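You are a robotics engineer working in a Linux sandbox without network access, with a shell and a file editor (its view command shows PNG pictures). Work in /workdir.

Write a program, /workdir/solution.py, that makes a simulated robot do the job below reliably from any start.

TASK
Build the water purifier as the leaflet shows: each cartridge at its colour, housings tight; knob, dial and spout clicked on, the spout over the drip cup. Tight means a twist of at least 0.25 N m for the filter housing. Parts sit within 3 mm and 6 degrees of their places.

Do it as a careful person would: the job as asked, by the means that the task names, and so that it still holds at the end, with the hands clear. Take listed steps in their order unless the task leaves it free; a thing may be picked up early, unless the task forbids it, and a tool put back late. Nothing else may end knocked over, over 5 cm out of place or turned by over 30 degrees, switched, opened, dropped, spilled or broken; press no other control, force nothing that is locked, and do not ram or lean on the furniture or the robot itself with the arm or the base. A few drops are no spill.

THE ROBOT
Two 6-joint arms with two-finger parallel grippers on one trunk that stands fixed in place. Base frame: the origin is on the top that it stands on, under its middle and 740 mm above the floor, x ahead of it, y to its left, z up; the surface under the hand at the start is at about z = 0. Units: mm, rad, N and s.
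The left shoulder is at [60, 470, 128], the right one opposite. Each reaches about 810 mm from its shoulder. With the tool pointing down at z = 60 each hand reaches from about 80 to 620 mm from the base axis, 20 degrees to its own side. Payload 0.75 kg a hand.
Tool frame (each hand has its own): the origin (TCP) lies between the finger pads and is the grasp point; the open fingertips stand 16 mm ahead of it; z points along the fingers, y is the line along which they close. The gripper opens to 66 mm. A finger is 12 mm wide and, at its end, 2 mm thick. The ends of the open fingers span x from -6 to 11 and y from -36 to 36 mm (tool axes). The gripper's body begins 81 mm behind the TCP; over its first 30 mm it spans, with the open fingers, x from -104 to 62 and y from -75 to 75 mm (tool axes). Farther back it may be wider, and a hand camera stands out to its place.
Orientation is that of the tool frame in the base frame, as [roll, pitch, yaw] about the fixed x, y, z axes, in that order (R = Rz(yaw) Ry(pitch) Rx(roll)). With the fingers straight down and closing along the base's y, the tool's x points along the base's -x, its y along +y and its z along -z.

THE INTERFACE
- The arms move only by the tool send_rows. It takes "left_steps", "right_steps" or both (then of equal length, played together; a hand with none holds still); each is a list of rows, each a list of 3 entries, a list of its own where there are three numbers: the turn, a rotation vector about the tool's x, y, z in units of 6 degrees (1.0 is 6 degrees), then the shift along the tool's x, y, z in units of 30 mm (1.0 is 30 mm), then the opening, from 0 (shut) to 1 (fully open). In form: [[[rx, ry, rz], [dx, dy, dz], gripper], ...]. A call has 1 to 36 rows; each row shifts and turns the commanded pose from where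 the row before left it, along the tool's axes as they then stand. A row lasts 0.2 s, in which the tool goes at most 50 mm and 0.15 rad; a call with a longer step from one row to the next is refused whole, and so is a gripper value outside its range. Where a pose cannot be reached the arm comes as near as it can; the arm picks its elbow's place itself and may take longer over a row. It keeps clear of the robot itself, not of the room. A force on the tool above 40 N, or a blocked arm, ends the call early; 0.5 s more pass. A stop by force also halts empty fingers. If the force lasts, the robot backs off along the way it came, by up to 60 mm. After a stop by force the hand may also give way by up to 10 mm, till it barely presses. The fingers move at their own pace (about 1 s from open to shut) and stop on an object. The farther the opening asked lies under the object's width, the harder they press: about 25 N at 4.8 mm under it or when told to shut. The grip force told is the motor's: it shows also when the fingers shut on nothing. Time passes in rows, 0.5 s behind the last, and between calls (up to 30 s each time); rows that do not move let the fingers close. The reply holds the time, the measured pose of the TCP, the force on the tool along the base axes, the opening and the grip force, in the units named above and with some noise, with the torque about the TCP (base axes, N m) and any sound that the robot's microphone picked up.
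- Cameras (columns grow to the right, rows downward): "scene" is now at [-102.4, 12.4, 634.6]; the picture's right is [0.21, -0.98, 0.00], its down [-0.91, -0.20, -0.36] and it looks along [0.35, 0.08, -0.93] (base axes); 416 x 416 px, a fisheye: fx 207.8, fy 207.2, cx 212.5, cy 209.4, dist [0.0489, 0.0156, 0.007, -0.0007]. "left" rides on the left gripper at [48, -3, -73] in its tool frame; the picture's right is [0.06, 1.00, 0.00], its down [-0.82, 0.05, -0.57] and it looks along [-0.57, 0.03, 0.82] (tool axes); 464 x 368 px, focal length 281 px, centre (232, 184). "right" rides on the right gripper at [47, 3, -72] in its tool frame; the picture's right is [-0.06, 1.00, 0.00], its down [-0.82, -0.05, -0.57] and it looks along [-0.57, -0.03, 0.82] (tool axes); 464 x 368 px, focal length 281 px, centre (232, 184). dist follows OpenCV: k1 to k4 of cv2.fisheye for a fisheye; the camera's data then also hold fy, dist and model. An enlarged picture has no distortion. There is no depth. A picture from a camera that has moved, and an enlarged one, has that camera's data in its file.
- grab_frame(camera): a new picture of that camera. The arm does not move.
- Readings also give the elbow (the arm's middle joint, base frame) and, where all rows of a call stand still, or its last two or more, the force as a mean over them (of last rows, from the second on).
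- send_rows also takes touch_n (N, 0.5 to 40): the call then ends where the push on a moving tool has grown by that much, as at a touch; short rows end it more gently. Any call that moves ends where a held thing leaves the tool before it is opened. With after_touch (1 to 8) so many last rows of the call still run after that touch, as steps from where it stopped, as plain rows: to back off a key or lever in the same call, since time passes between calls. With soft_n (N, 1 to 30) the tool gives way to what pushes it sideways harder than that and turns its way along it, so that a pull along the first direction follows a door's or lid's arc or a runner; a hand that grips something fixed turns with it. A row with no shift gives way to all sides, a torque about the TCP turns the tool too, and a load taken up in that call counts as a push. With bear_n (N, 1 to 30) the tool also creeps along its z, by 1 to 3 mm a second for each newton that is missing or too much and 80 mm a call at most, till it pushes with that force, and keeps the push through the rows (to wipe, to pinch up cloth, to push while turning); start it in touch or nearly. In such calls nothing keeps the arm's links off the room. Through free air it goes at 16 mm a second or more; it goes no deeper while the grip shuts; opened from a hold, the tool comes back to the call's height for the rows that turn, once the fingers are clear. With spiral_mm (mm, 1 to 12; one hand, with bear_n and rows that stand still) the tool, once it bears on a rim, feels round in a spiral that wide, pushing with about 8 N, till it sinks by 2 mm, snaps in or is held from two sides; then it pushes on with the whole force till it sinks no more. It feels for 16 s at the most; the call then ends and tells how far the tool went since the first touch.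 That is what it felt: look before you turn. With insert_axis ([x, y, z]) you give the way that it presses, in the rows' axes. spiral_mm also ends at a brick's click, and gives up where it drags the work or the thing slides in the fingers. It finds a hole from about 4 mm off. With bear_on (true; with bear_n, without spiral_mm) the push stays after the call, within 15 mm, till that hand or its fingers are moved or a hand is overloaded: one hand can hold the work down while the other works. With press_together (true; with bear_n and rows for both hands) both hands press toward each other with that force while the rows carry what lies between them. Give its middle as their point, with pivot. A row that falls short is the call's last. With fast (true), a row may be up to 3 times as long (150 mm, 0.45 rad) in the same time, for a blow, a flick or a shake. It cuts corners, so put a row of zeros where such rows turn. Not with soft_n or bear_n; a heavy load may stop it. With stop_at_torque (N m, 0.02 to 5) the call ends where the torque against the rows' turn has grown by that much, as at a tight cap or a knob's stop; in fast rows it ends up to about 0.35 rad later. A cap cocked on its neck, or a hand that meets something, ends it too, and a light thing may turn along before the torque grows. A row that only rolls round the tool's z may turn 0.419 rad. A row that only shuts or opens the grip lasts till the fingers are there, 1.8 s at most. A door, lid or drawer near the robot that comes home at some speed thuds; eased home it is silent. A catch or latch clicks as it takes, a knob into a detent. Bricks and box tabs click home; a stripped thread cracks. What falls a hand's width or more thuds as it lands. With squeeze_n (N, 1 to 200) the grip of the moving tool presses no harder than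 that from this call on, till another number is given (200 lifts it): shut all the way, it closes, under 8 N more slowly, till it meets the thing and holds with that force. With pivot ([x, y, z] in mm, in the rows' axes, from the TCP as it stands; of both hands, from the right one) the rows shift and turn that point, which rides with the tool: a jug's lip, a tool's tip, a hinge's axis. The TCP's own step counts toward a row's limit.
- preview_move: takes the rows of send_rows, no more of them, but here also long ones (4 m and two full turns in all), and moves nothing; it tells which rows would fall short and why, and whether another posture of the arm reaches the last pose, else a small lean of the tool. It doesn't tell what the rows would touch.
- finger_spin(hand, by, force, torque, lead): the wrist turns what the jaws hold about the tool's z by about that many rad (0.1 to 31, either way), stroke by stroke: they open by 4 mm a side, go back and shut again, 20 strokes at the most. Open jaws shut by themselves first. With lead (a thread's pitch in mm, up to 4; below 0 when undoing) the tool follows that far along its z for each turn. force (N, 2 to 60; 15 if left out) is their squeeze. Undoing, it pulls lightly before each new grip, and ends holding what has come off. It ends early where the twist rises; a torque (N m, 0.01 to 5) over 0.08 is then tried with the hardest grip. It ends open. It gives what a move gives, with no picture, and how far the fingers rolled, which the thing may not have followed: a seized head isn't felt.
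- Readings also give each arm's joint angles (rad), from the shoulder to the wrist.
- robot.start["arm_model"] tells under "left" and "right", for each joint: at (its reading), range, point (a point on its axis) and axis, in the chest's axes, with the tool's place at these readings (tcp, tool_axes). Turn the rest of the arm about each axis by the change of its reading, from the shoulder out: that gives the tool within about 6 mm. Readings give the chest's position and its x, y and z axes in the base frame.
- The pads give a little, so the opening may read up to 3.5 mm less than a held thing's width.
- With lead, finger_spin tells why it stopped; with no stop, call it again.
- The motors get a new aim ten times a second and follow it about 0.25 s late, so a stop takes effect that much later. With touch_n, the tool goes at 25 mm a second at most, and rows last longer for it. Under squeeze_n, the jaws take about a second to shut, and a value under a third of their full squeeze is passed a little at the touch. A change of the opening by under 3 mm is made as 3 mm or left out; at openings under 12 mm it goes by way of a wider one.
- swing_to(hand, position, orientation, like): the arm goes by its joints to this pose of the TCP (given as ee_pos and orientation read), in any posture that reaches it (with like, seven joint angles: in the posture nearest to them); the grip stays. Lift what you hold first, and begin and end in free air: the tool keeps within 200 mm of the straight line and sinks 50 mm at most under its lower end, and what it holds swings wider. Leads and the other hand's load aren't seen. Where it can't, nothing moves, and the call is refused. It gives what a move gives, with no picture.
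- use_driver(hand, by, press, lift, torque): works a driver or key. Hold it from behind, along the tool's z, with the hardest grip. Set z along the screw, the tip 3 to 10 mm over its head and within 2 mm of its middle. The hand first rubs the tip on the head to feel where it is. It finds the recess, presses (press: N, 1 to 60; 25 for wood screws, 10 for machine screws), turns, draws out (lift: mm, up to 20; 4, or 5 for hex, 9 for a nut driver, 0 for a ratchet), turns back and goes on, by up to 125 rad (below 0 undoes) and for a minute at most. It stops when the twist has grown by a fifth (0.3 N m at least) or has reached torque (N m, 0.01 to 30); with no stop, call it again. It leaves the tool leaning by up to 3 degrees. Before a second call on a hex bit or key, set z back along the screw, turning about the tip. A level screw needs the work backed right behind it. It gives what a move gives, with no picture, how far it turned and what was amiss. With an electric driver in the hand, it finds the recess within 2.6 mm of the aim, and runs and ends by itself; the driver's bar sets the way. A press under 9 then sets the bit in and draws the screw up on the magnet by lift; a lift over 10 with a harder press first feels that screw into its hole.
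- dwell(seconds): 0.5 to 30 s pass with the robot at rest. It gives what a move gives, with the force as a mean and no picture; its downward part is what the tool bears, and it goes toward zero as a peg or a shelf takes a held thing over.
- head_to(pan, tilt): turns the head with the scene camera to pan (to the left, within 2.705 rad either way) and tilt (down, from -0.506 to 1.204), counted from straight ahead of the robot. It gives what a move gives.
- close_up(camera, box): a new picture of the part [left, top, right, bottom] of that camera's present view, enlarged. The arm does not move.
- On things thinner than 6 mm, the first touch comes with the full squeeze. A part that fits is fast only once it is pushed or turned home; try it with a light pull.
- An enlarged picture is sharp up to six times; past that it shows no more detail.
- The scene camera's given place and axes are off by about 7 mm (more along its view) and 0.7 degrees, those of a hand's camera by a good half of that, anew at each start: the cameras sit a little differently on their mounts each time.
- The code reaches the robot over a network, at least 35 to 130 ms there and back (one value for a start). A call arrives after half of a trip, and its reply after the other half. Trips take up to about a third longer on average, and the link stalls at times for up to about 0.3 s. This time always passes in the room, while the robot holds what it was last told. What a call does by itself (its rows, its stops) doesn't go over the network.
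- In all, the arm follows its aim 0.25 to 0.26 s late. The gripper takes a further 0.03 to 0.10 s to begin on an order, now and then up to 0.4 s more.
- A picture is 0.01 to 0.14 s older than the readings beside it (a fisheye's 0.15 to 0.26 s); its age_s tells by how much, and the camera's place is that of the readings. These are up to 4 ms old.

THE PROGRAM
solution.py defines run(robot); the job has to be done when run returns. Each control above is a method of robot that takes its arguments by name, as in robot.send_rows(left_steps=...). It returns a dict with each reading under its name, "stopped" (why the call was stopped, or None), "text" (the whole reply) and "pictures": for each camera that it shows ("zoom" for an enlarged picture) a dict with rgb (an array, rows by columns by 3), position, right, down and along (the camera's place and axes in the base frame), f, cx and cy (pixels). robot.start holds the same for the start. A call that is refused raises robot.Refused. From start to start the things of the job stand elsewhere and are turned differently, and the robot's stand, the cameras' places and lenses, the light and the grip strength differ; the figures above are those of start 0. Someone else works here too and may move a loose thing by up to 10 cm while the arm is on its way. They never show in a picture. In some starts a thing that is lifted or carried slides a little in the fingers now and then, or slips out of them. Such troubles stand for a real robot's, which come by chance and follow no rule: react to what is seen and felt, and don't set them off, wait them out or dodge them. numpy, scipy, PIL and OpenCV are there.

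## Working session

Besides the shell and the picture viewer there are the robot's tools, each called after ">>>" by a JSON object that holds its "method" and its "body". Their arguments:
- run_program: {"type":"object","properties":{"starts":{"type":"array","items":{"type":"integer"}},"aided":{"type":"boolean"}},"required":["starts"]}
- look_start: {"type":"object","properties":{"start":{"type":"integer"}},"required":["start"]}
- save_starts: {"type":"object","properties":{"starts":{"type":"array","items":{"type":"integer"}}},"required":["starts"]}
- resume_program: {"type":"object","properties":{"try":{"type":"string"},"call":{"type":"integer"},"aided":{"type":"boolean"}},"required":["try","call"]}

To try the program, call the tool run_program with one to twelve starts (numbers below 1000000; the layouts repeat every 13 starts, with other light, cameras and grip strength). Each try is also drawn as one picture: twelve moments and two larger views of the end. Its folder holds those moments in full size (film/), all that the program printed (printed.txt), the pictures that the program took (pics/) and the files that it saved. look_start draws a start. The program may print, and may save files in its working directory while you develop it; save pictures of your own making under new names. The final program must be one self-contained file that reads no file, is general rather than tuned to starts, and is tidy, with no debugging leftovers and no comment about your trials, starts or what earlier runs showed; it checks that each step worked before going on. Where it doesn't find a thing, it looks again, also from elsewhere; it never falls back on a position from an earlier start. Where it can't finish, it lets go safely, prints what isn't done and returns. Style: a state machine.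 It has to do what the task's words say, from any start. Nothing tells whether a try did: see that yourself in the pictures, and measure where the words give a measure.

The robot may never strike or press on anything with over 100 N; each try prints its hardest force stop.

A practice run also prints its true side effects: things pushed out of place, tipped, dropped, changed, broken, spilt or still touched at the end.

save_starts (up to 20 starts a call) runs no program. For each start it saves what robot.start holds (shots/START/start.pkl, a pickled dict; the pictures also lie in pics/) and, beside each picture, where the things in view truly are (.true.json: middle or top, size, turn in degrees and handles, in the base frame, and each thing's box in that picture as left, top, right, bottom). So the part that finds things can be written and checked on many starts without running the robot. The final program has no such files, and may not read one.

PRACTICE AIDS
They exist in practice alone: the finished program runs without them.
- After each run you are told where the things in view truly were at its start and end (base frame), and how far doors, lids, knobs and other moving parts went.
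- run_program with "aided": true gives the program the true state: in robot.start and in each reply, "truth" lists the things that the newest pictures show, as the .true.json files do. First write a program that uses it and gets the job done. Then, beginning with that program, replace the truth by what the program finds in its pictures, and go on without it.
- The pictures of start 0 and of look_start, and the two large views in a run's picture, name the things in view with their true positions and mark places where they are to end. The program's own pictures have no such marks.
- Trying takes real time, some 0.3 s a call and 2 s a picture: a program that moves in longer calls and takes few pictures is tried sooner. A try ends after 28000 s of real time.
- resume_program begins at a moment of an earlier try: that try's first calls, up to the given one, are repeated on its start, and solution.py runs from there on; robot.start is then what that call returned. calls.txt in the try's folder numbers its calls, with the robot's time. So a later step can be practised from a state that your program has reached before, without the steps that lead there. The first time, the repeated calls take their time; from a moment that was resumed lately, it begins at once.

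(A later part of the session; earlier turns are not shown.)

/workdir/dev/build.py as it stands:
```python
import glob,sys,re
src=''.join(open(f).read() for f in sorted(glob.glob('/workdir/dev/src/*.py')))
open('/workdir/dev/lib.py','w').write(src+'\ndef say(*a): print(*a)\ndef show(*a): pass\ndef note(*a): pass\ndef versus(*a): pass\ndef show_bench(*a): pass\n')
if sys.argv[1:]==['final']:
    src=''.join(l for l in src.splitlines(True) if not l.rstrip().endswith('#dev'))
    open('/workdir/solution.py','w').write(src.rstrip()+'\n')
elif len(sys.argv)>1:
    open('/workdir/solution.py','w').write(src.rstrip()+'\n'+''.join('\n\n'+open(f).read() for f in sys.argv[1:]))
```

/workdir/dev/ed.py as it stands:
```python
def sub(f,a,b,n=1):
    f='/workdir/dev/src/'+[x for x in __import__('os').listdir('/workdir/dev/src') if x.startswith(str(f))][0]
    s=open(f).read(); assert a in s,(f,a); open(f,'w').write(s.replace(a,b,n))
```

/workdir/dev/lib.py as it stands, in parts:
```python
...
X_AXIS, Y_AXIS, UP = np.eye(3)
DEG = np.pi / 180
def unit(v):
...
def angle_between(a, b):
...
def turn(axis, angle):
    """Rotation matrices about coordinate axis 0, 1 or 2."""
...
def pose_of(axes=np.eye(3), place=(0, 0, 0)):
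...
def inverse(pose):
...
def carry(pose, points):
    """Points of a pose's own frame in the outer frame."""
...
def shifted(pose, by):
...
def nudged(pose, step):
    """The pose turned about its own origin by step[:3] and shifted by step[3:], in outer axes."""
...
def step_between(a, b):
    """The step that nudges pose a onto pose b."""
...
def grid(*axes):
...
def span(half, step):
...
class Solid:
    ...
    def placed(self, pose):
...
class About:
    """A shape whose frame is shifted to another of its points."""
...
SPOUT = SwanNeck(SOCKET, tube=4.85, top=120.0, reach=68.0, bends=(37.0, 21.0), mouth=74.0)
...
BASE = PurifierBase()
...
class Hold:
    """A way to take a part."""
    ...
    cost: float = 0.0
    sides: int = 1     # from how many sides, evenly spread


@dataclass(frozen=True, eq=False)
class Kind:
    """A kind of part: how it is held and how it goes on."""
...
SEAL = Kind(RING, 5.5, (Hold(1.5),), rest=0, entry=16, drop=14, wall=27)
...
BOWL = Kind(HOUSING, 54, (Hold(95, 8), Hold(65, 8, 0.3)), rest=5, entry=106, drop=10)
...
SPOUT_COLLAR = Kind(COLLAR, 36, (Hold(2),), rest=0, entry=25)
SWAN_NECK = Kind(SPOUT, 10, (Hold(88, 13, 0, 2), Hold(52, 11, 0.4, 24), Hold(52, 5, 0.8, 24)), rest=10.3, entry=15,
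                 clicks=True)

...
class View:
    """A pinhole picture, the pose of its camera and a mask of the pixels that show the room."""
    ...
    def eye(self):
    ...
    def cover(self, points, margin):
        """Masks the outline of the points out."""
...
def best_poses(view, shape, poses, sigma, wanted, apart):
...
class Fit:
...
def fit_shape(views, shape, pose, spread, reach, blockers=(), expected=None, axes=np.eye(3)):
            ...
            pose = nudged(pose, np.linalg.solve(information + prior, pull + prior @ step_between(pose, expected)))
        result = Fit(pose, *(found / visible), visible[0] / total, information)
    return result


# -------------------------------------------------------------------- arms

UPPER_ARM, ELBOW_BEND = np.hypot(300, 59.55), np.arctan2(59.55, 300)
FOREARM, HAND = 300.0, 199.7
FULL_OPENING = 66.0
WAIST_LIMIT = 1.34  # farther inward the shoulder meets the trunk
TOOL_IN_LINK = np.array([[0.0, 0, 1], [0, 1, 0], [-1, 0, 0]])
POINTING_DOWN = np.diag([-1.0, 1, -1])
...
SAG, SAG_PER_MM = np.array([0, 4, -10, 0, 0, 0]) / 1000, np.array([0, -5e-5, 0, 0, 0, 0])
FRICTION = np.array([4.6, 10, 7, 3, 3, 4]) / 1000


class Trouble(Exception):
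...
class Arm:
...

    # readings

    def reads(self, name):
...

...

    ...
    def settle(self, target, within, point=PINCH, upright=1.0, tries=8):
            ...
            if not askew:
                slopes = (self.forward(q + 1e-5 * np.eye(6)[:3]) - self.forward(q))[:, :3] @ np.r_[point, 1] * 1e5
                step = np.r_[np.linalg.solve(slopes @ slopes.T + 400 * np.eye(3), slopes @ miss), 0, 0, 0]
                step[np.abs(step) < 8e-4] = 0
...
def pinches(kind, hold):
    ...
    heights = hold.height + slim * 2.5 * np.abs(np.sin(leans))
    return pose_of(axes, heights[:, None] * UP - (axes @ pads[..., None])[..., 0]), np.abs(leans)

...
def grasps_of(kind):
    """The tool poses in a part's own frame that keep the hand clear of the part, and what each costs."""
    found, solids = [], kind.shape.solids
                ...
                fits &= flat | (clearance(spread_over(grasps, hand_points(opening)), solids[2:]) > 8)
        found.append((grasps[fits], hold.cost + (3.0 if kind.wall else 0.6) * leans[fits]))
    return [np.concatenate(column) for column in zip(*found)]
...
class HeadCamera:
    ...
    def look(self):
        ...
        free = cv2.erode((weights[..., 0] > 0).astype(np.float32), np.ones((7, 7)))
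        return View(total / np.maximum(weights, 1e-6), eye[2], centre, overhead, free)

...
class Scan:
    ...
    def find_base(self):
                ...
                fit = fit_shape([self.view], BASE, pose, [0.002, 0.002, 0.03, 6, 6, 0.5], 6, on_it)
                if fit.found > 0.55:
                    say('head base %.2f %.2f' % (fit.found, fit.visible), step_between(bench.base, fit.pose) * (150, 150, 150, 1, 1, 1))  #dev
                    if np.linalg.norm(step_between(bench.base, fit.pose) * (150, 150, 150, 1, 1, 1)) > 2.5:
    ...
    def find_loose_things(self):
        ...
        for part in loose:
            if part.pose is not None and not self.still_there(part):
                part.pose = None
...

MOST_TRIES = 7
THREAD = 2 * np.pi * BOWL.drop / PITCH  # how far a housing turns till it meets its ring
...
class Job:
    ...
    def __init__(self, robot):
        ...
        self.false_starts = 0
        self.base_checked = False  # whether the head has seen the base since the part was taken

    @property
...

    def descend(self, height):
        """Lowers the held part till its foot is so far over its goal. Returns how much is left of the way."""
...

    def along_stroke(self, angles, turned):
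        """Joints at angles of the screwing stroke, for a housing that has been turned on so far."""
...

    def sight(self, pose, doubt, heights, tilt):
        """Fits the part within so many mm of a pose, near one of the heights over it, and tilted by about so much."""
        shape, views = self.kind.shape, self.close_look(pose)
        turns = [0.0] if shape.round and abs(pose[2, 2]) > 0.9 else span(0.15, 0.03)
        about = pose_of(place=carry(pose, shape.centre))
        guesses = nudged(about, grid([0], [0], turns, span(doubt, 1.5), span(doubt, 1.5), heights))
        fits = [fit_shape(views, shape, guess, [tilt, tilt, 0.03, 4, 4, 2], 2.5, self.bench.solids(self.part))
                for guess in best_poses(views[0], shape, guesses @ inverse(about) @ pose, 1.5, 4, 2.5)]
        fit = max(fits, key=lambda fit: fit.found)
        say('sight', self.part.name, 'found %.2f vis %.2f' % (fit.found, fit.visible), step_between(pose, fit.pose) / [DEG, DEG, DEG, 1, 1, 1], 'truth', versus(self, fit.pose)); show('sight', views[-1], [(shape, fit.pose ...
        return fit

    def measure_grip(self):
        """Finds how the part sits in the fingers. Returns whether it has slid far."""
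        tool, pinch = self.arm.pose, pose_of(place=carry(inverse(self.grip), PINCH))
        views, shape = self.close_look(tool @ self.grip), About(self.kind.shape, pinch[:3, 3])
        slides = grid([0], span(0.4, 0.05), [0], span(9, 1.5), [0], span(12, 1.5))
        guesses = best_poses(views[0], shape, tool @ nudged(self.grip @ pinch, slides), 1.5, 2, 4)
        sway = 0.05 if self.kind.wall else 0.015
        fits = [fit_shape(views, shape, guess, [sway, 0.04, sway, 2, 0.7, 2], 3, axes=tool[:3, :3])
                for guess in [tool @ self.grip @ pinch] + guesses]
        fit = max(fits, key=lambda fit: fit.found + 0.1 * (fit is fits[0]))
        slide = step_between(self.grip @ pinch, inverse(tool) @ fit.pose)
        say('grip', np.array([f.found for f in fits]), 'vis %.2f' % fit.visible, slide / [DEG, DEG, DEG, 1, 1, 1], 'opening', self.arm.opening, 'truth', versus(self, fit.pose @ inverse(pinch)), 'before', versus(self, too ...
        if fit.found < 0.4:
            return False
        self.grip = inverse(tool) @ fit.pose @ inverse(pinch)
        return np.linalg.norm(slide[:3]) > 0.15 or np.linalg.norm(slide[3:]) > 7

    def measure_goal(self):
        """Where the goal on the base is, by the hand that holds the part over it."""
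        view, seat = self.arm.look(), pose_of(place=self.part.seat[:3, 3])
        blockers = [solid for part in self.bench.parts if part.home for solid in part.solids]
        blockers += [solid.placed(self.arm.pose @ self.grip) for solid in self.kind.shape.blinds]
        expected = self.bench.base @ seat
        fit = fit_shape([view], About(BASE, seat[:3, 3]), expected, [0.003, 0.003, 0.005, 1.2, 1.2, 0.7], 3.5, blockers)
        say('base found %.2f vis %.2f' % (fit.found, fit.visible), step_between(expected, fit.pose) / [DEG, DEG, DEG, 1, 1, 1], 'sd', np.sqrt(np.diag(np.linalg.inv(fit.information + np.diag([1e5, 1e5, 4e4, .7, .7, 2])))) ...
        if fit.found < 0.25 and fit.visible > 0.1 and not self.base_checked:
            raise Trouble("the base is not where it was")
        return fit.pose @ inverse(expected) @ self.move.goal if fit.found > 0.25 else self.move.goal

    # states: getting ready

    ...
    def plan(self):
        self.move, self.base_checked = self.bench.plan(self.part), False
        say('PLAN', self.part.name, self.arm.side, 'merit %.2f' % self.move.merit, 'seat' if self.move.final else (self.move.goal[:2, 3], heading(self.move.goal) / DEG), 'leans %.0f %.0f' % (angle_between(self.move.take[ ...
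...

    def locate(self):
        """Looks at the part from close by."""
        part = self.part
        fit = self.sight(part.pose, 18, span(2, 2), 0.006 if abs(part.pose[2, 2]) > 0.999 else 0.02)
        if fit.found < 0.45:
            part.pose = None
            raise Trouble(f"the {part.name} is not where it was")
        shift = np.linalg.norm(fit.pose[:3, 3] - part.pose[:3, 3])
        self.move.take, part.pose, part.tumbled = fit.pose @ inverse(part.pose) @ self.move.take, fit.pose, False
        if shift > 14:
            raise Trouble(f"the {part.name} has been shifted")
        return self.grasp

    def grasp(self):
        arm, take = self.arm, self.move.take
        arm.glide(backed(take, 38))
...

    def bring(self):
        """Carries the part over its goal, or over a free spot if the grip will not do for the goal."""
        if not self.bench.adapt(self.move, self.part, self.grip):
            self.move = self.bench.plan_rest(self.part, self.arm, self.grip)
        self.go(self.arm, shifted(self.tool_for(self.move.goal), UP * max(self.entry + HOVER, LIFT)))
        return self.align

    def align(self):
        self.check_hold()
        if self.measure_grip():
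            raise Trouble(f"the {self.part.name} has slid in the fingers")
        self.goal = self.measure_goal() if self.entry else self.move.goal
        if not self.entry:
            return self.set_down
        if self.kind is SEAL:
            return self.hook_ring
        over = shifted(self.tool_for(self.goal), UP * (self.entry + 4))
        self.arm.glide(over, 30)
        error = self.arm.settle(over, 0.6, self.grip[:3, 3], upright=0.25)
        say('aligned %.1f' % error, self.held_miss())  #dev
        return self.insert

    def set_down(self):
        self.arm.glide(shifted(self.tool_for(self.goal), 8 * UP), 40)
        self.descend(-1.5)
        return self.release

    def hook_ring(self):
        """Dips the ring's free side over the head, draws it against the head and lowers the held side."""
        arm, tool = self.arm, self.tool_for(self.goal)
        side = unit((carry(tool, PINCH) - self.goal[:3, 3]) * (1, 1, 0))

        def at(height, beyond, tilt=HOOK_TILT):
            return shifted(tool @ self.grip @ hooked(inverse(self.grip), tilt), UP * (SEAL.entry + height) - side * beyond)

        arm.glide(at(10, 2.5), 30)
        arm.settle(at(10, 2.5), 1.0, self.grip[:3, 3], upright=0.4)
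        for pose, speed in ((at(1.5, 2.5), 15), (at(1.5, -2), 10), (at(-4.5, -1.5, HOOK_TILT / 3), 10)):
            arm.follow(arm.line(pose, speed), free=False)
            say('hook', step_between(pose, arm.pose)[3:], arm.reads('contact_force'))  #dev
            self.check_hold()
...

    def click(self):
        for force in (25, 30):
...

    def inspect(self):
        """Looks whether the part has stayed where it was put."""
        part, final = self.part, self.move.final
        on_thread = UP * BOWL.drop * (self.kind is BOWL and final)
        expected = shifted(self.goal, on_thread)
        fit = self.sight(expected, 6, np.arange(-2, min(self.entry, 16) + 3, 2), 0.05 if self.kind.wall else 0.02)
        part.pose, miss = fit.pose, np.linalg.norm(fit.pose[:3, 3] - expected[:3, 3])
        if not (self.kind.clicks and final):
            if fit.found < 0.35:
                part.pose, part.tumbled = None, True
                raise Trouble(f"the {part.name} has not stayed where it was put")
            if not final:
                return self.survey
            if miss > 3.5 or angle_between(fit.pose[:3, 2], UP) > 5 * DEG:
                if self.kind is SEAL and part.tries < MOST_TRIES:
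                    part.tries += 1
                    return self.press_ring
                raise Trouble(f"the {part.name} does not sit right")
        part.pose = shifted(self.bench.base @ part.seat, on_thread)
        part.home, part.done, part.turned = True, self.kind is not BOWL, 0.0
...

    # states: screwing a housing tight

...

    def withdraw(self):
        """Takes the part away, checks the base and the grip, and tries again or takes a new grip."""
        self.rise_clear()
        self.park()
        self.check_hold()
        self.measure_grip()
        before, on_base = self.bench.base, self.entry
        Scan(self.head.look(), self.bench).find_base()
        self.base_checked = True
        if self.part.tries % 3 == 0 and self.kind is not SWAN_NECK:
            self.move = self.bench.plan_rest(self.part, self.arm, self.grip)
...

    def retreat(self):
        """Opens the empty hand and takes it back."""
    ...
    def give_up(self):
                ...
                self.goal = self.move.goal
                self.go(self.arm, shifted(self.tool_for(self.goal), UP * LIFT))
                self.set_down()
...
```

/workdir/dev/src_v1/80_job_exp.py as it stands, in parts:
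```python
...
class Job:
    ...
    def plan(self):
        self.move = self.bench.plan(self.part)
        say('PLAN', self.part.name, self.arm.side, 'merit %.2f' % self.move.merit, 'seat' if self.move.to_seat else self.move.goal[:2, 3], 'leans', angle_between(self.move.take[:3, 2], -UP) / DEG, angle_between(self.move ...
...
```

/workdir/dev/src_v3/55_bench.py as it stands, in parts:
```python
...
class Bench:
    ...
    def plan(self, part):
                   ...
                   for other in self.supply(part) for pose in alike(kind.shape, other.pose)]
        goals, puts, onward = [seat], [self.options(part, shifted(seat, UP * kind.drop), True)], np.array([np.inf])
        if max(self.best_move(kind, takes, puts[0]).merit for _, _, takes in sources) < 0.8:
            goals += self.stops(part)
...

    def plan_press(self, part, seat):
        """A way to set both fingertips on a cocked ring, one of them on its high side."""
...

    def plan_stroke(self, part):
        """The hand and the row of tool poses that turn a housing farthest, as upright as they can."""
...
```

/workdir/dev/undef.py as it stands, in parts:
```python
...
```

View /workdir/start0/pics/000_scene.png

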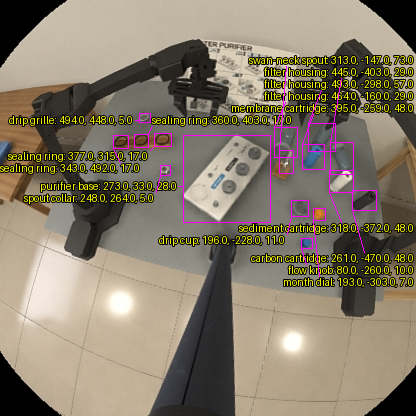

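```bash
cd /workdir/dev; cat > /tmp/e.py <<'E'
from ed import sub
import re
# vision
sub(30,'''

# -------------------------------------------------------------------- arms''' if False else '''        result = Fit(pose, *(found / visible), visible[0] / total, information)
    return result
''','''        result = Fit(pose, *(found / visible), visible[0] / total, information)
    return result


def seek_shape(views, shape, near, others, spread, blockers=(), axes=np.eye(3)):
    """The fit of a shape near a pose, or near one of many others if its outline lies clearly better there."""
    fits = [fit_shape(views, shape, guess, spread, 2.5, blockers, axes=axes)
            for guess in [near] + best_poses(views[0], shape, others, 1.0, 10, 2.5)]
    say('   seek', ' '.join('%.2f' % fit.outline for fit in fits))  #dev
    return max(fits, key=lambda fit: 0.8 * fit.outline + 0.2 * fit.found + 0.1 * (fit is fits[0]))
''')
# arm
sub(40,'''FRICTION = np.array([4.6, 10, 7, 3, 3, 4]) / 1000
''','''FRICTION = np.array([4.6, 10, 7, 3, 3, 4]) / 1000
STIFFNESS = np.array([43, 265, 227, 78, 37, 10.4]) * 1000  # of the joints, in N mm / rad
''')
sub(40,'''    # readings
''','''    def levers(self, q, point):
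        """How far a point of the tool moves with each joint (3 x 6, mm / rad)."""
        return ((self.forward(q + 1e-5 * np.eye(6)) - self.forward(q))[:, :3] @ np.r_[point, 1]).T * 1e5

    def pushing(self, pose, force):
        """The joints to aim at for the fingertips to push with a force, if something holds them at the pose."""
        q = self.solve(pose)[0]
        return q + force @ self.levers(q, PINCH) / STIFFNESS

    def outline(self):
        """Sets of points whose hulls hold the arm."""
        elbow, wrist, tool = self.links(self.joints)
        cube = grid(*[(-42, 42)] * 3)
        return [np.vstack([self.shoulder + cube, elbow + cube]), np.vstack([elbow + cube, wrist + cube]),
                carry(tool, hand_points(self.opening))]

    # readings
''')
sub(40,'''                slopes = (self.forward(q + 1e-5 * np.eye(6)[:3]) - self.forward(q))[:, :3] @ np.r_[point, 1] * 1e5
''','''                slopes = self.levers(q, point).T[:3]
''')
# holds
sub(20,'''    sides: int = 1     # from how many sides, evenly spread
''','''    sides: int = 1     # from how many sides, evenly spread
    out: float = 0.0   # how far that point lies off the axis, which rules out a firm push
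''')
sub(20,'''SWAN_NECK = Kind(SPOUT, 10, (Hold(88, 13, 0, 2), Hold(52, 11, 0.4, 24), Hold(52, 5, 0.8, 24)), rest=10.3, entry=15,
                 clicks=True)''','''SWAN_NECK = Kind(SPOUT, 10, (Hold(88, 13, 0, 2), Hold(52, 11, 0.4, 24), Hold(52, 5, 0.8, 24),
                             Hold(119.5, 13, 0.2, 2, out=32)), rest=10.3, entry=15, clicks=True)''')
sub(50,'''    return pose_of(axes, heights[:, None] * UP - (axes @ pads[..., None])[..., 0]), np.abs(leans)''',
'''    return pose_of(axes, heights[:, None] * UP + hold.out * X_AXIS - (axes @ pads[..., None])[..., 0]), np.abs(leans)''')
sub(50,'''    """The tool poses in a part's own frame that keep the hand clear of the part, and what each costs."""''',
'''    """The tool poses in a part's own frame that keep the hand clear of the part, what each costs,
    and whether it is firm enough to push with."""''')
sub(50,'''        found.append((grasps[fits], hold.cost + (3.0 if kind.wall else 0.6) * leans[fits]))''',
'''        costs = hold.cost + (3.0 if kind.wall else 0.6) * leans[fits]
        found.append((grasps[fits], costs, np.full(len(costs), not hold.out)))''')
sub(55,'''        goals, puts, onward = [seat], [self.options(part, shifted(seat, UP * kind.drop), True)], np.array([np.inf])
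''','''        puts = [[(tools, np.where(grasps_of(kind)[2], quality, -np.inf))
                 for tools, quality in self.options(part, shifted(seat, UP * kind.drop), True)]]
        goals, onward = [seat], np.array([np.inf])
''')
s=open('src/55_bench.py').read()
a=s.index('    def plan_press'); b=s.index('    def plan_stroke')
open('src/55_bench.py','w').write(s[:a]+s[b:])
# head masks
sub(60,'''        return View(total / np.maximum(weights, 1e-6), eye[2], centre, overhead, free)''',
'''        view = View(total / np.maximum(weights, 1e-6), eye[2], centre, overhead, free)
        for arm in self.rig.arms:
            for points in arm.outline():
                view.cover(points, 4)
        return view''')
E
PYTHONPATH=. python3 /tmp/e.py; python3 build.py; python3 p2.py 0 7 8 | sed 's/.*| col/col/'
```

```text
{40: 50, 54: 50, 10: 469}
col l0.6/43 | spo FAIL 9
col l2.4/0> r0.3/42 | spo r1.2/37h92 10
col r0.9/24> r-0.1/43 | spo r0.1/65h51 9
```

```bash
cd /workdir/dev; cat > p5.py <<'E'
from p2 import *
for k in map(int,sys.argv[1:]):
    b=bench_for(k)
    for p in b.parts[:-1]: p.pose=b.base@p.seat; p.home=True
    p=b.parts[-1]; G,cost,firm=grasps_of(p.kind); h=(G@np.r_[PINCH-13*UP,1])[:,2].round(-1); fam={'top':~firm,'bend':firm&(cost<0.6*np.abs(angle_between(G[:,:3,2],-UP))+.1),'tube':firm&(cost>0.6*np.abs(angle_between(G[:,:3,2],-UP))+.1)}
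    def row(pose): return ' | '.join(' '.join('%s %4.1f'%(n,max((q-cost)[m].max(),-9.9)) for n,m in fam.items()) for t,q in b.options(p,pose)).replace('-9.9','  - ')
    print(k,'peg ',row(p.pose))
    for a in range(-45,316,15): print('%5d '%a,row(b.base@p.seat@pose_of(turn(2,a*DEG),3*UP)))
E
python3 p5.py 0 8
```

```text
0 peg  top   -  bend   -  tube   -  | top  1.7 bend  1.9 tube  1.0
  -45  top  1.0 bend  0.6 tube  0.4 | top   -  bend   -  tube   - 
  -30  top  1.1 bend  0.6 tube   -  | top   -  bend   -  tube   - 
  -15  top  1.2 bend  0.8 tube   -  | top   -  bend   -  tube   - 
    0  top  1.1 bend  0.9 tube   -  | top   -  bend   -  tube   - 
   15  top  0.9 bend  0.8 tube   -  | top   -  bend   -  tube   - 
   30  top  0.4 bend   -  tube   -  | top   -  bend   -  tube   - 
   45  top   -  bend   -  tube  0.0 | top  0.3 bend   -  tube   - 
   60  top   -  bend   -  tube  0.4 | top  0.6 bend  0.1 tube   - 
   75  top  0.6 bend  0.5 tube  0.4 | top  0.6 bend  0.5 tube   - 
   90  top  0.8 bend  0.9 tube  0.4 | top  0.7 bend  0.7 tube   - 
  105  top  0.9 bend  0.9 tube  0.4 | top  0.7 bend  0.6 tube   - 
  120  top  0.9 bend  0.8 tube  0.4 | top   -  bend   -  tube   - 
  135  top  0.9 bend  0.6 tube  0.4 | top   -  bend   -  tube   - 
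  150  top  0.9 bend  0.6 tube  0.4 | top   -  bend   -  tube   - 
  165  top  0.9 bend  0.8 tube  0.4 | top   -  bend   -  tube   - 
  180  top  0.8 bend  0.9 tube  0.4 | top   -  bend   -  tube   - 
  195  top  0.5 bend  0.8 tube  0.4 | top   -  bend   -  tube   - 
  210  top   -  bend   -  tube  0.4 | top -0.0 bend   -  tube   - 
  225  top   -  bend   -  tube  0.4 | top  0.4 bend   -  tube   - 
  240  top   -  bend   -  tube  0.4 | top  0.6 bend  0.1 tube   - 
  255  top  0.7 bend  0.5 tube  0.4 | top  0.7 bend  0.5 tube   - 
  270  top  0.9 bend  0.9 tube  0.4 | top  0.8 bend  0.7 tube   - 
  285  top  0.9 bend  0.9 tube  0.4 | top   -  bend  0.6 tube   - 
  300  top  1.0 bend  0.8 tube  0.4 | top   -  bend   -  tube   - 
  315  top  1.0 bend  0.6 tube  0.4 | top   -  bend   -  tube   - 
8 peg  top   -  bend   -  tube   -  | top  1.6 bend  1.9 tube  1.4
  -45  top  0.8 bend  0.4 tube   -  | top   -  bend   -  tube -0.3
  -30  top  0.8 bend  0.3 tube   -  | top   -  bend   -  tube -0.3
  -15  top  0.8 bend  0.3 tube   -  | top   -  bend   -  tube -0.3
    0  top  0.3 bend   -  tube   -  | top   -  bend   -  tube -0.3
   15  top   -  bend   -  tube   -  | top  0.4 bend  0.3 tube -0.3
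   30  top   -  bend   -  tube   -  | top  0.6 bend  0.2 tube -0.3
   45  top   -  bend   -  tube -0.4 | top  0.7 bend  0.3 tube -0.3
   60  top   -  bend  0.2 tube -0.4 | top  0.8 bend  0.4 tube -0.3
   75  top  0.7 bend  0.5 tube -0.4 | top  0.8 bend  0.6 tube -0.3
   90  top  0.8 bend  0.8 tube -0.1 | top  0.8 bend  0.8 tube -0.1
  105  top  0.8 bend  0.7 tube -0.4 | top  0.7 bend  0.6 tube -0.3
  120  top  0.8 bend  0.5 tube -0.4 | top   -  bend  0.2 tube -0.3
  135  top  0.8 bend  0.4 tube -0.4 | top   -  bend   -  tube -0.3
  150  top  0.6 bend  0.3 tube -0.4 | top   -  bend   -  tube -1.2
  165  top  0.4 bend  0.3 tube -0.3 | top   -  bend   -  tube   - 
  180  top   -  bend   -  tube -0.4 | top -0.1 bend   -  tube   - 
  195  top   -  bend   -  tube -0.4 | top  0.8 bend  0.3 tube   - 
  210  top   -  bend   -  tube -0.4 | top  0.8 bend  0.2 tube   - 
  225  top   -  bend   -  tube -0.4 | top  0.8 bend  0.3 tube   - 
  240  top   -  bend  0.2 tube -0.4 | top  0.8 bend  0.4 tube -1.2
  255  top  0.8 bend  0.5 tube -0.4 | top  0.8 bend  0.6 tube -0.3
  270  top  0.8 bend  0.8 tube -0.4 | top  0.8 bend  0.8 tube -0.3
  285  top  0.9 bend  0.7 tube -0.4 | top  0.7 bend  0.6 tube -0.3
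  300  top  0.8 bend  0.5 tube -0.7 | top   -  bend  0.2 tube -0.3
  315  top  0.8 bend  0.4 tube   -  | top   -  bend   -  tube -0.3
```

```bash
cd /workdir/dev; cat > /tmp/e.py <<'E'
from ed import sub
sub(50,'''    bearings, leans, aside = grid(np.arange(hold.sides) * 2 * np.pi / hold.sides, np.r_[leans, -leans[1:]],
                                  np.unique([-kind.wall, kind.wall])).T
    axes = tool_axes(bearings, leans)
''','''    bearings, leans, aside, rolls = grid(np.arange(hold.sides) * 2 * np.pi / hold.sides, np.r_[leans, -leans[1:]],
                                         np.unique([-kind.wall, kind.wall]), span(0.41 * bool(hold.out), 0.2)).T
    axes = turn(0, rolls) @ tool_axes(bearings, leans)
''')
sub(50,'''            flat = np.abs(grasps[:, 1, 1]) > 0.99
''','''            flat = np.abs(grasps[:, 0, 1]) < 0.01
''')
sub(20,'''Hold(119.5, 13, 0.2, 2, out=32)''','''Hold(120, 13, 0.2, 2, out=38)''')
E
PYTHONPATH=. python3 /tmp/e.py; python3 build.py; (python3 p2.py 0 7 8 | sed 's/.*| col/col/' &  python3 p2.py 1 3 9 12 | sed 's/.*| col/col/' >/tmp/b.txt; wait; cat /tmp/b.txt)
```

```text
{40: 50, 54: 50, 10: 649}
col l0.6/43 | spo r0.9/22h122>-15 l1.0/37h88 10
col l2.4/0> r0.3/42 | spo r1.2/37h92 11
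col r0.9/24> r-0.1/43 | spo r0.1/65h51 9
{40: 50, 54: 50, 10: 649}
col l1.3/24 | spo r1.3/15h91>90 l1.9/15h90 10
col l1.7/15 | spo r0.9/42h88 6
col l1.5/30 | spo r1.4/30h92>90 l1.4/30h92 8
col l1.7/24 | spo r0.9/37h92 10
```

```bash
cd /workdir/dev; cat > /tmp/e.py <<'E'
from ed import sub
def between(f,a,b,new):
    import os
    f='/workdir/dev/src/'+[x for x in os.listdir('/workdir/dev/src') if x.startswith(str(f))][0]
    s=open(f).read(); i=s.index(a); j=s.index(b,i); open(f,'w').write(s[:i]+new+s[j:])
between(30,'def seek_shape','\n\n# ---------------------------' if False else '    return max(fits, key=lambda fit: 0.8','''def seek_shape(views, shape, poses, spread, blockers=(), axes=np.eye(3), likely=()):
    """The fit of a shape near one of many poses; near a likely one unless its outline lies clearly better elsewhere."""
    fits = [fit_shape(views, shape, guess, spread, 2.5, blockers, axes=axes)
            for guess in [*likely, *best_poses(views[0], shape, poses, 1.0, 10, 2.5)]]
    say('   seek', ' '.join('%.2f' % fit.outline for fit in fits))  #dev
''')
sub(30,'''    return max(fits, key=lambda fit: 0.8 * fit.outline + 0.2 * fit.found + 0.1 * (fit is fits[0]))''',
'''    return fits[np.argmax([0.8 * fit.outline + 0.2 * fit.found + 0.1 * (i < len(likely)) for i, fit in enumerate(fits)])]''')
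sub(80,'MOST_TRIES = 7','MOST_TRIES = 10')
sub(80,'''        self.base_checked = False  # whether the head has seen the base since the part was taken
''','')
sub(80,'''self.move, self.base_checked = self.bench.plan(self.part), False''','''self.move = self.bench.plan(self.part)''')
between(80,'    def descend(self','    def along_stroke','''    def over_goal(self, height):
        return shifted(self.tool_for(self.goal), UP * height)

    def centre(self, height):
        """Brings the held part's foot to so far over its goal, and well onto the goal's axis."""
        self.arm.glide(self.over_goal(height), 30, touch_n=20)
        error = self.arm.settle(self.over_goal(height), 0.6, self.grip[:3, 3], upright=0.25)
        say('centred %.1f' % error, self.held_miss())  #dev

    def descend(self, height):
        """Lowers the held part till its foot is so far over its goal. Returns how much is left of the way."""
        for _ in range(2):
            self.arm.follow(self.arm.line(self.over_goal(height), 22), free=False, touch_n=20)
            self.check_hold()
            say('down to %.0f' % height, self.held_miss(), self.arm.reads('contact_force'))  #dev
            if self.held_miss()[2] - height < 1.5 or self.arm.reads("contact_force")[2] > 8:
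                break
        return self.held_miss()[2] - height

''')
between(80,'    def sight(self','    # states: getting ready','''    def sight(self, pose, doubt, heights, tilt):
        """Fits the part within so many mm of a pose, near one of the heights over it, and tilted by about so much."""
        shape, views = self.kind.shape, self.close_look(pose)
        turns = [0.0] if shape.round and abs(pose[2, 2]) > 0.9 else span(0.15, 0.03 + tilt / 3)
        tilts, shifts = span(2 * tilt, 0.07), span(doubt, 1.5 + 5 * tilt)
        about = pose_of(place=carry(pose, shape.centre))
        guesses = nudged(about, grid(tilts, tilts, turns, shifts, shifts, heights)) @ inverse(about) @ pose
        fit = seek_shape(views, shape, guesses, [tilt, tilt, 0.03, 4, 4, 2], self.bench.solids(self.part))
        say('sight', self.part.name, 'found %.2f/%.2f vis %.2f' % (fit.found, fit.outline, fit.visible), step_between(pose, fit.pose) / [DEG, DEG, DEG, 1, 1, 1], 'truth', versus(self, fit.pose)); show('sight', views[-1], [(shape, fit.pose)])  #dev
        return fit

    def measure_grip(self):
        """Finds how the part sits in the fingers. Returns whether it has slid far."""
        tool, pinch = self.arm.pose, pose_of(place=carry(inverse(self.grip), PINCH))
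        views, shape = self.close_look(tool @ self.grip), About(self.kind.shape, pinch[:3, 3])
        slides = span(min(self.kind.shape.height / 2 + 4, 24), 1.5)
        guesses = tool @ nudged(self.grip @ pinch, grid([0], span(0.4, 0.04), [0], slides, [0], slides))
        sway = 0.05 if self.kind.wall else 0.015
        fit = seek_shape(views, shape, guesses, [sway, 0.04, sway, 2, 0.7, 2], axes=tool[:3, :3],
                         likely=[tool @ self.grip @ pinch])
        slide = step_between(self.grip @ pinch, inverse(tool) @ fit.pose)
        say('grip %.2f/%.2f vis %.2f' % (fit.found, fit.outline, fit.visible), slide / [DEG, DEG, DEG, 1, 1, 1], 'opening', self.arm.opening, 'truth', versus(self, fit.pose @ inverse(pinch)), 'before', versus(self, tool @ self.grip)); show('grip', views[-1], [(shape, fit.pose)])  #dev
        if fit.outline < 0.45:
            return False
        self.grip = inverse(tool) @ fit.pose @ inverse(pinch)
        return np.linalg.norm(slide[:3]) > 0.15 or np.linalg.norm(slide[3:]) > 7

    def measure_goal(self):
        """Where the goal on the base is, by the hand that holds the part over it, or else by the head."""
        view, seat, base = self.arm.look(), pose_of(place=self.part.seat[:3, 3]), self.bench.base
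        blockers = [solid for part in self.bench.parts if part.home for solid in part.solids]
        blockers += [solid.placed(self.arm.pose @ self.grip) for solid in self.kind.shape.blinds]
        fit = fit_shape([view], About(BASE, seat[:3, 3]), base @ seat, [0.003, 0.003, 0.005, 1.2, 1.2, 0.7], 3.5,
                        blockers)
        say('base found %.2f vis %.2f' % (fit.found, fit.visible), step_between(base @ seat, fit.pose) / [DEG, DEG, DEG, 1, 1, 1], 'sd', np.sqrt(np.diag(np.linalg.inv(fit.information + np.diag([1e5, 1e5, 4e4, .7, .7, 2]))))[3:]); show('base', view, [(About(BASE, seat[:3, 3]), fit.pose)])  #dev
        if fit.found > 0.4 and fit.visible > 0.02:
            return fit.pose @ inverse(base @ seat) @ self.move.goal
        Scan(self.head.look(), self.bench).find_base()
        if self.bench.base is not base:
            self.move.goal = self.bench.base @ inverse(base) @ self.move.goal
            raise Trouble("the base has been shifted")
        return self.move.goal

''')
between(80,'    def locate(self','    def grasp(self','''    def locate(self):
        """Looks at the part from close by."""
        part = self.part
        flat = min(abs(part.pose[2, 2]), 1 - abs(part.pose[2, 2])) < 0.001 or not part.tumbled
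        fit = self.sight(part.pose, 12, span(6, 2), (0.006 if part.pose[2, 2] > 0.999 else 0.02) if flat else 0.11)
        if fit.outline < 0.5:
            part.pose, part.tumbled = None, True
            raise Trouble(f"the {part.name} is not where it was")
        step = step_between(part.pose, fit.pose)
        self.move.take, part.pose, part.tumbled = fit.pose @ inverse(part.pose) @ self.move.take, fit.pose, False
        if np.linalg.norm(step[3:]) > 14 or np.linalg.norm(step[:3]) > 0.12:
            return self.plan
        return self.grasp

''')
between(80,'    def bring(self','    def click(self','''    def bring(self):
        """Carries the part over its goal, or over a free spot if the grip will not do for the goal."""
        if not self.bench.adapt(self.move, self.part, self.grip):
            self.move = self.bench.plan_rest(self.part, self.arm, self.grip)
        self.goal = self.move.goal
        spare = min(self.kind.shape.height / 4, 25)  # a tall part may hang lower than it did
        overs = np.array([self.over_goal(max(self.entry + HOVER, LIFT) + spare * share) for share in (1, 0.5, 0)])
        self.go(self.arm, overs[np.argmax(np.r_[self.arm.solve(overs[:2])[1] > 0, True])])
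        return self.align

    def align(self):
        self.check_hold()
        if self.measure_grip():
            raise Trouble(f"the {self.part.name} has slid in the fingers")
        if not self.entry:
            return self.set_down
        self.goal = self.measure_goal()
        return self.hook_ring if self.kind is SEAL else self.insert

    def set_down(self):
        self.arm.glide(self.over_goal(8), 40, touch_n=25)
        self.descend(-1.5)
        return self.release

    def hook_ring(self):
        """Dips the ring's free side over the head, draws it against the head and lowers the held side."""
        arm, tool = self.arm, self.tool_for(self.goal)
        side = unit((carry(tool, PINCH) - self.goal[:3, 3]) * (1, 1, 0))

        def at(height, beyond, tilt=HOOK_TILT):
            tilted = tool @ self.grip @ hooked(inverse(self.grip), tilt)
            return shifted(tilted, UP * (SEAL.entry + height) - side * beyond)

        arm.glide(at(10, 3), 30)
        arm.settle(at(10, 3), 1.0, self.grip[:3, 3], upright=0.4)
        dip = arm.solve(at(0.5, 3))[0]
        corners = [arm.joints, dip, dip, arm.pushing(at(0.5, 0), 2.5 * side),
                   arm.pushing(at(-3, 0, HOOK_TILT / 3), 2.5 * side - 2 * UP)]
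        arm.follow(np.concatenate([np.linspace(a, b, 6)[1:] for a, b in zip(corners, corners[1:])]), free=False)
        overshoot = self.held_miss() @ side
        say('hook', overshoot, self.held_miss(), arm.reads('contact_force'), 'side', side)  #dev
        arm.follow([arm.joints] * 2, free=False)
        say('eased', self.held_miss(), arm.reads('contact_force'))  #dev
        self.check_hold()
        if overshoot > 4:
            self.goal = shifted(self.goal, -1.5 * UP)
            raise Trouble(f"the {self.part.name} has not caught on its head")
        return self.release

    def insert(self):
        """Lowers the part onto its place, and feels for the way where it stands on something."""
        kind, self.rig.sounds = self.kind, []
        lowest = (4 if self.move.final else 1) if kind.clicks else kind.drop - 1.5
        self.centre(self.entry + 4)
        for height in sorted({max(self.entry - 7, lowest), lowest}, reverse=True):
            if self.held_miss()[2] > height + 30:
                self.centre(height + 9)
            if self.descend(height) > 3.5:
                stopped = self.arm.press(8, 0.6, spiral_mm=6)
                say('spiral', stopped, self.held_miss(), self.arm.reads('contact_force'))  #dev
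                self.check_hold()
                if self.held_miss()[2] - height > 4.5:
                    raise Trouble(f"the {self.part.name} does not go on")
                self.goal = shifted(self.goal, self.held_miss() * (1, 1, 0))
        return self.click if kind.clicks and self.move.final else self.release

''')
sub(80,'''            self.goal = shifted(self.goal, -1.5 * UP)
''','')
between(80,'    def inspect(self','    # states: screwing','''    def inspect(self):
        """Looks whether the part has stayed where it was put. A housing is proved by screwing it on."""
        part, final = self.part, self.move.final
        if not (final and self.kind is BOWL):
            heights = np.arange(-4, min(self.entry, 16) + 5, 2)
            fit = self.sight(self.goal, 6, heights, 0.11 if self.kind.wall else 0.02)
            part.pose, miss = fit.pose, step_between(self.goal, fit.pose)
            if fit.outline < 0.4 and not (final and self.kind.clicks):
                part.pose, part.tumbled = None, True
                raise Trouble(f"the {part.name} has not stayed where it was put")
            if not final:
                return self.survey
            if not self.kind.clicks and (np.linalg.norm(miss[3:]) > 4 or np.linalg.norm(miss[:2]) > 5 * DEG):
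                raise Trouble(f"the {part.name} does not sit right")
        part.pose = shifted(self.bench.base @ part.seat, UP * BOWL.drop * (self.kind is BOWL))
        part.home, part.done, part.turned = True, self.kind is not BOWL, 0.0
        return self.choose

''')
between(80,'    def withdraw(self','    def retreat(self','''    def withdraw(self):
        """Lifts the part off and tries again, now and then with a new grip."""
        self.rise_clear()
        self.check_hold()
        self.measure_grip()
        if self.part.tries % 3 == 0 and self.kind is not SWAN_NECK:
            self.move = self.bench.plan_rest(self.part, self.arm, self.grip)
        return self.bring

''')
sub(80,'''                self.go(self.arm, shifted(self.tool_for(self.goal), UP * LIFT))''','''                self.go(self.arm, self.over_goal(max(self.entry + HOVER, LIFT)))''')
# scan
sub(65,'''                if fit.found > 0.55:
''','''                if fit.visible < 0.04 and len(steps) == 1:
                    return
                if fit.found > 0.55 and fit.visible > 0.04:
''')
sub(65,'''            if part.pose is not None and not self.still_there(part):''','''            if part.pose is not None and not self.bench.entry(part, part.pose) and not self.still_there(part):''')
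E
PYTHONPATH=. python3 /tmp/e.py; python3 build.py; python3 undef.py; grep -n "def entry" -A9 src/55_bench.py
```

```text
unused ['io', 'run', 'sys', 'wrap']
58:    def entry(self, part, pose):
59-        """How far a part at this pose has to rise to come off what it sits on."""
60-        seats = [(self.base @ other.seat)[:3, 3] - pose[:3, 3] for other in self.parts if other.kind is part.kind]
61-        heights = [seat[2] + part.kind.entry for seat in seats if np.linalg.norm(seat[:2]) < 12]
62-        if part.kind is SWAN_NECK and pose[2, 2] > 0.9:
63-            heights.append(PEG_TOP - pose[2, 3])
64-        return max(heights + [0.0])
65-
66-    def supply(self, part):
67-        """The loose parts whose places are known and that would do for this one; itself if it blocks its seat."""
```

```bash
cd /workdir/dev; ls; wc -l src/*
```

```text
a1.py
a2.py
a3.py
a4.py
a5.py
a6.py
a7.py
armfit.py
ba.py
ba2.py
build.py
c1.py
cal2.py
cal3.py
d1.py
d2.py
dbg.py
e1.py
e2.py
e3.py
e4.py
e_path.py
ed.py
fing.py
fing2.py
fing3.py
grip_view.py
h1.py
h2.py
h3.py
h4.py
h5.py
h6.py
k1.py
k2.py
k3.py
ld.py
lib.py
mont.py
ortho.py
p1.py
p2.py
p3.py
p4.py
p5.py
play.py
r1.py
r2.py
r3.py
r4.py
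r5.py
r6.py
r7.py
reach.py
refine.py
sag.py
sp1.py
src
src_v1
src_v2
src_v3
t1.py
t2.py
t3.py
t4.py
t_cal.py
t_spy.py
undef.py
v1.py
v2.py
wv.py
x_base.py
   156 src/10_geometry.py
   358 src/20_shapes.py
   224 src/30_vision.py
   312 src/40_arm.py
   158 src/50_planning.py
   183 src/55_bench.py
   173 src/60_survey.py
   163 src/65_scan.py
   521 src/80_job.py
  2248 total
```

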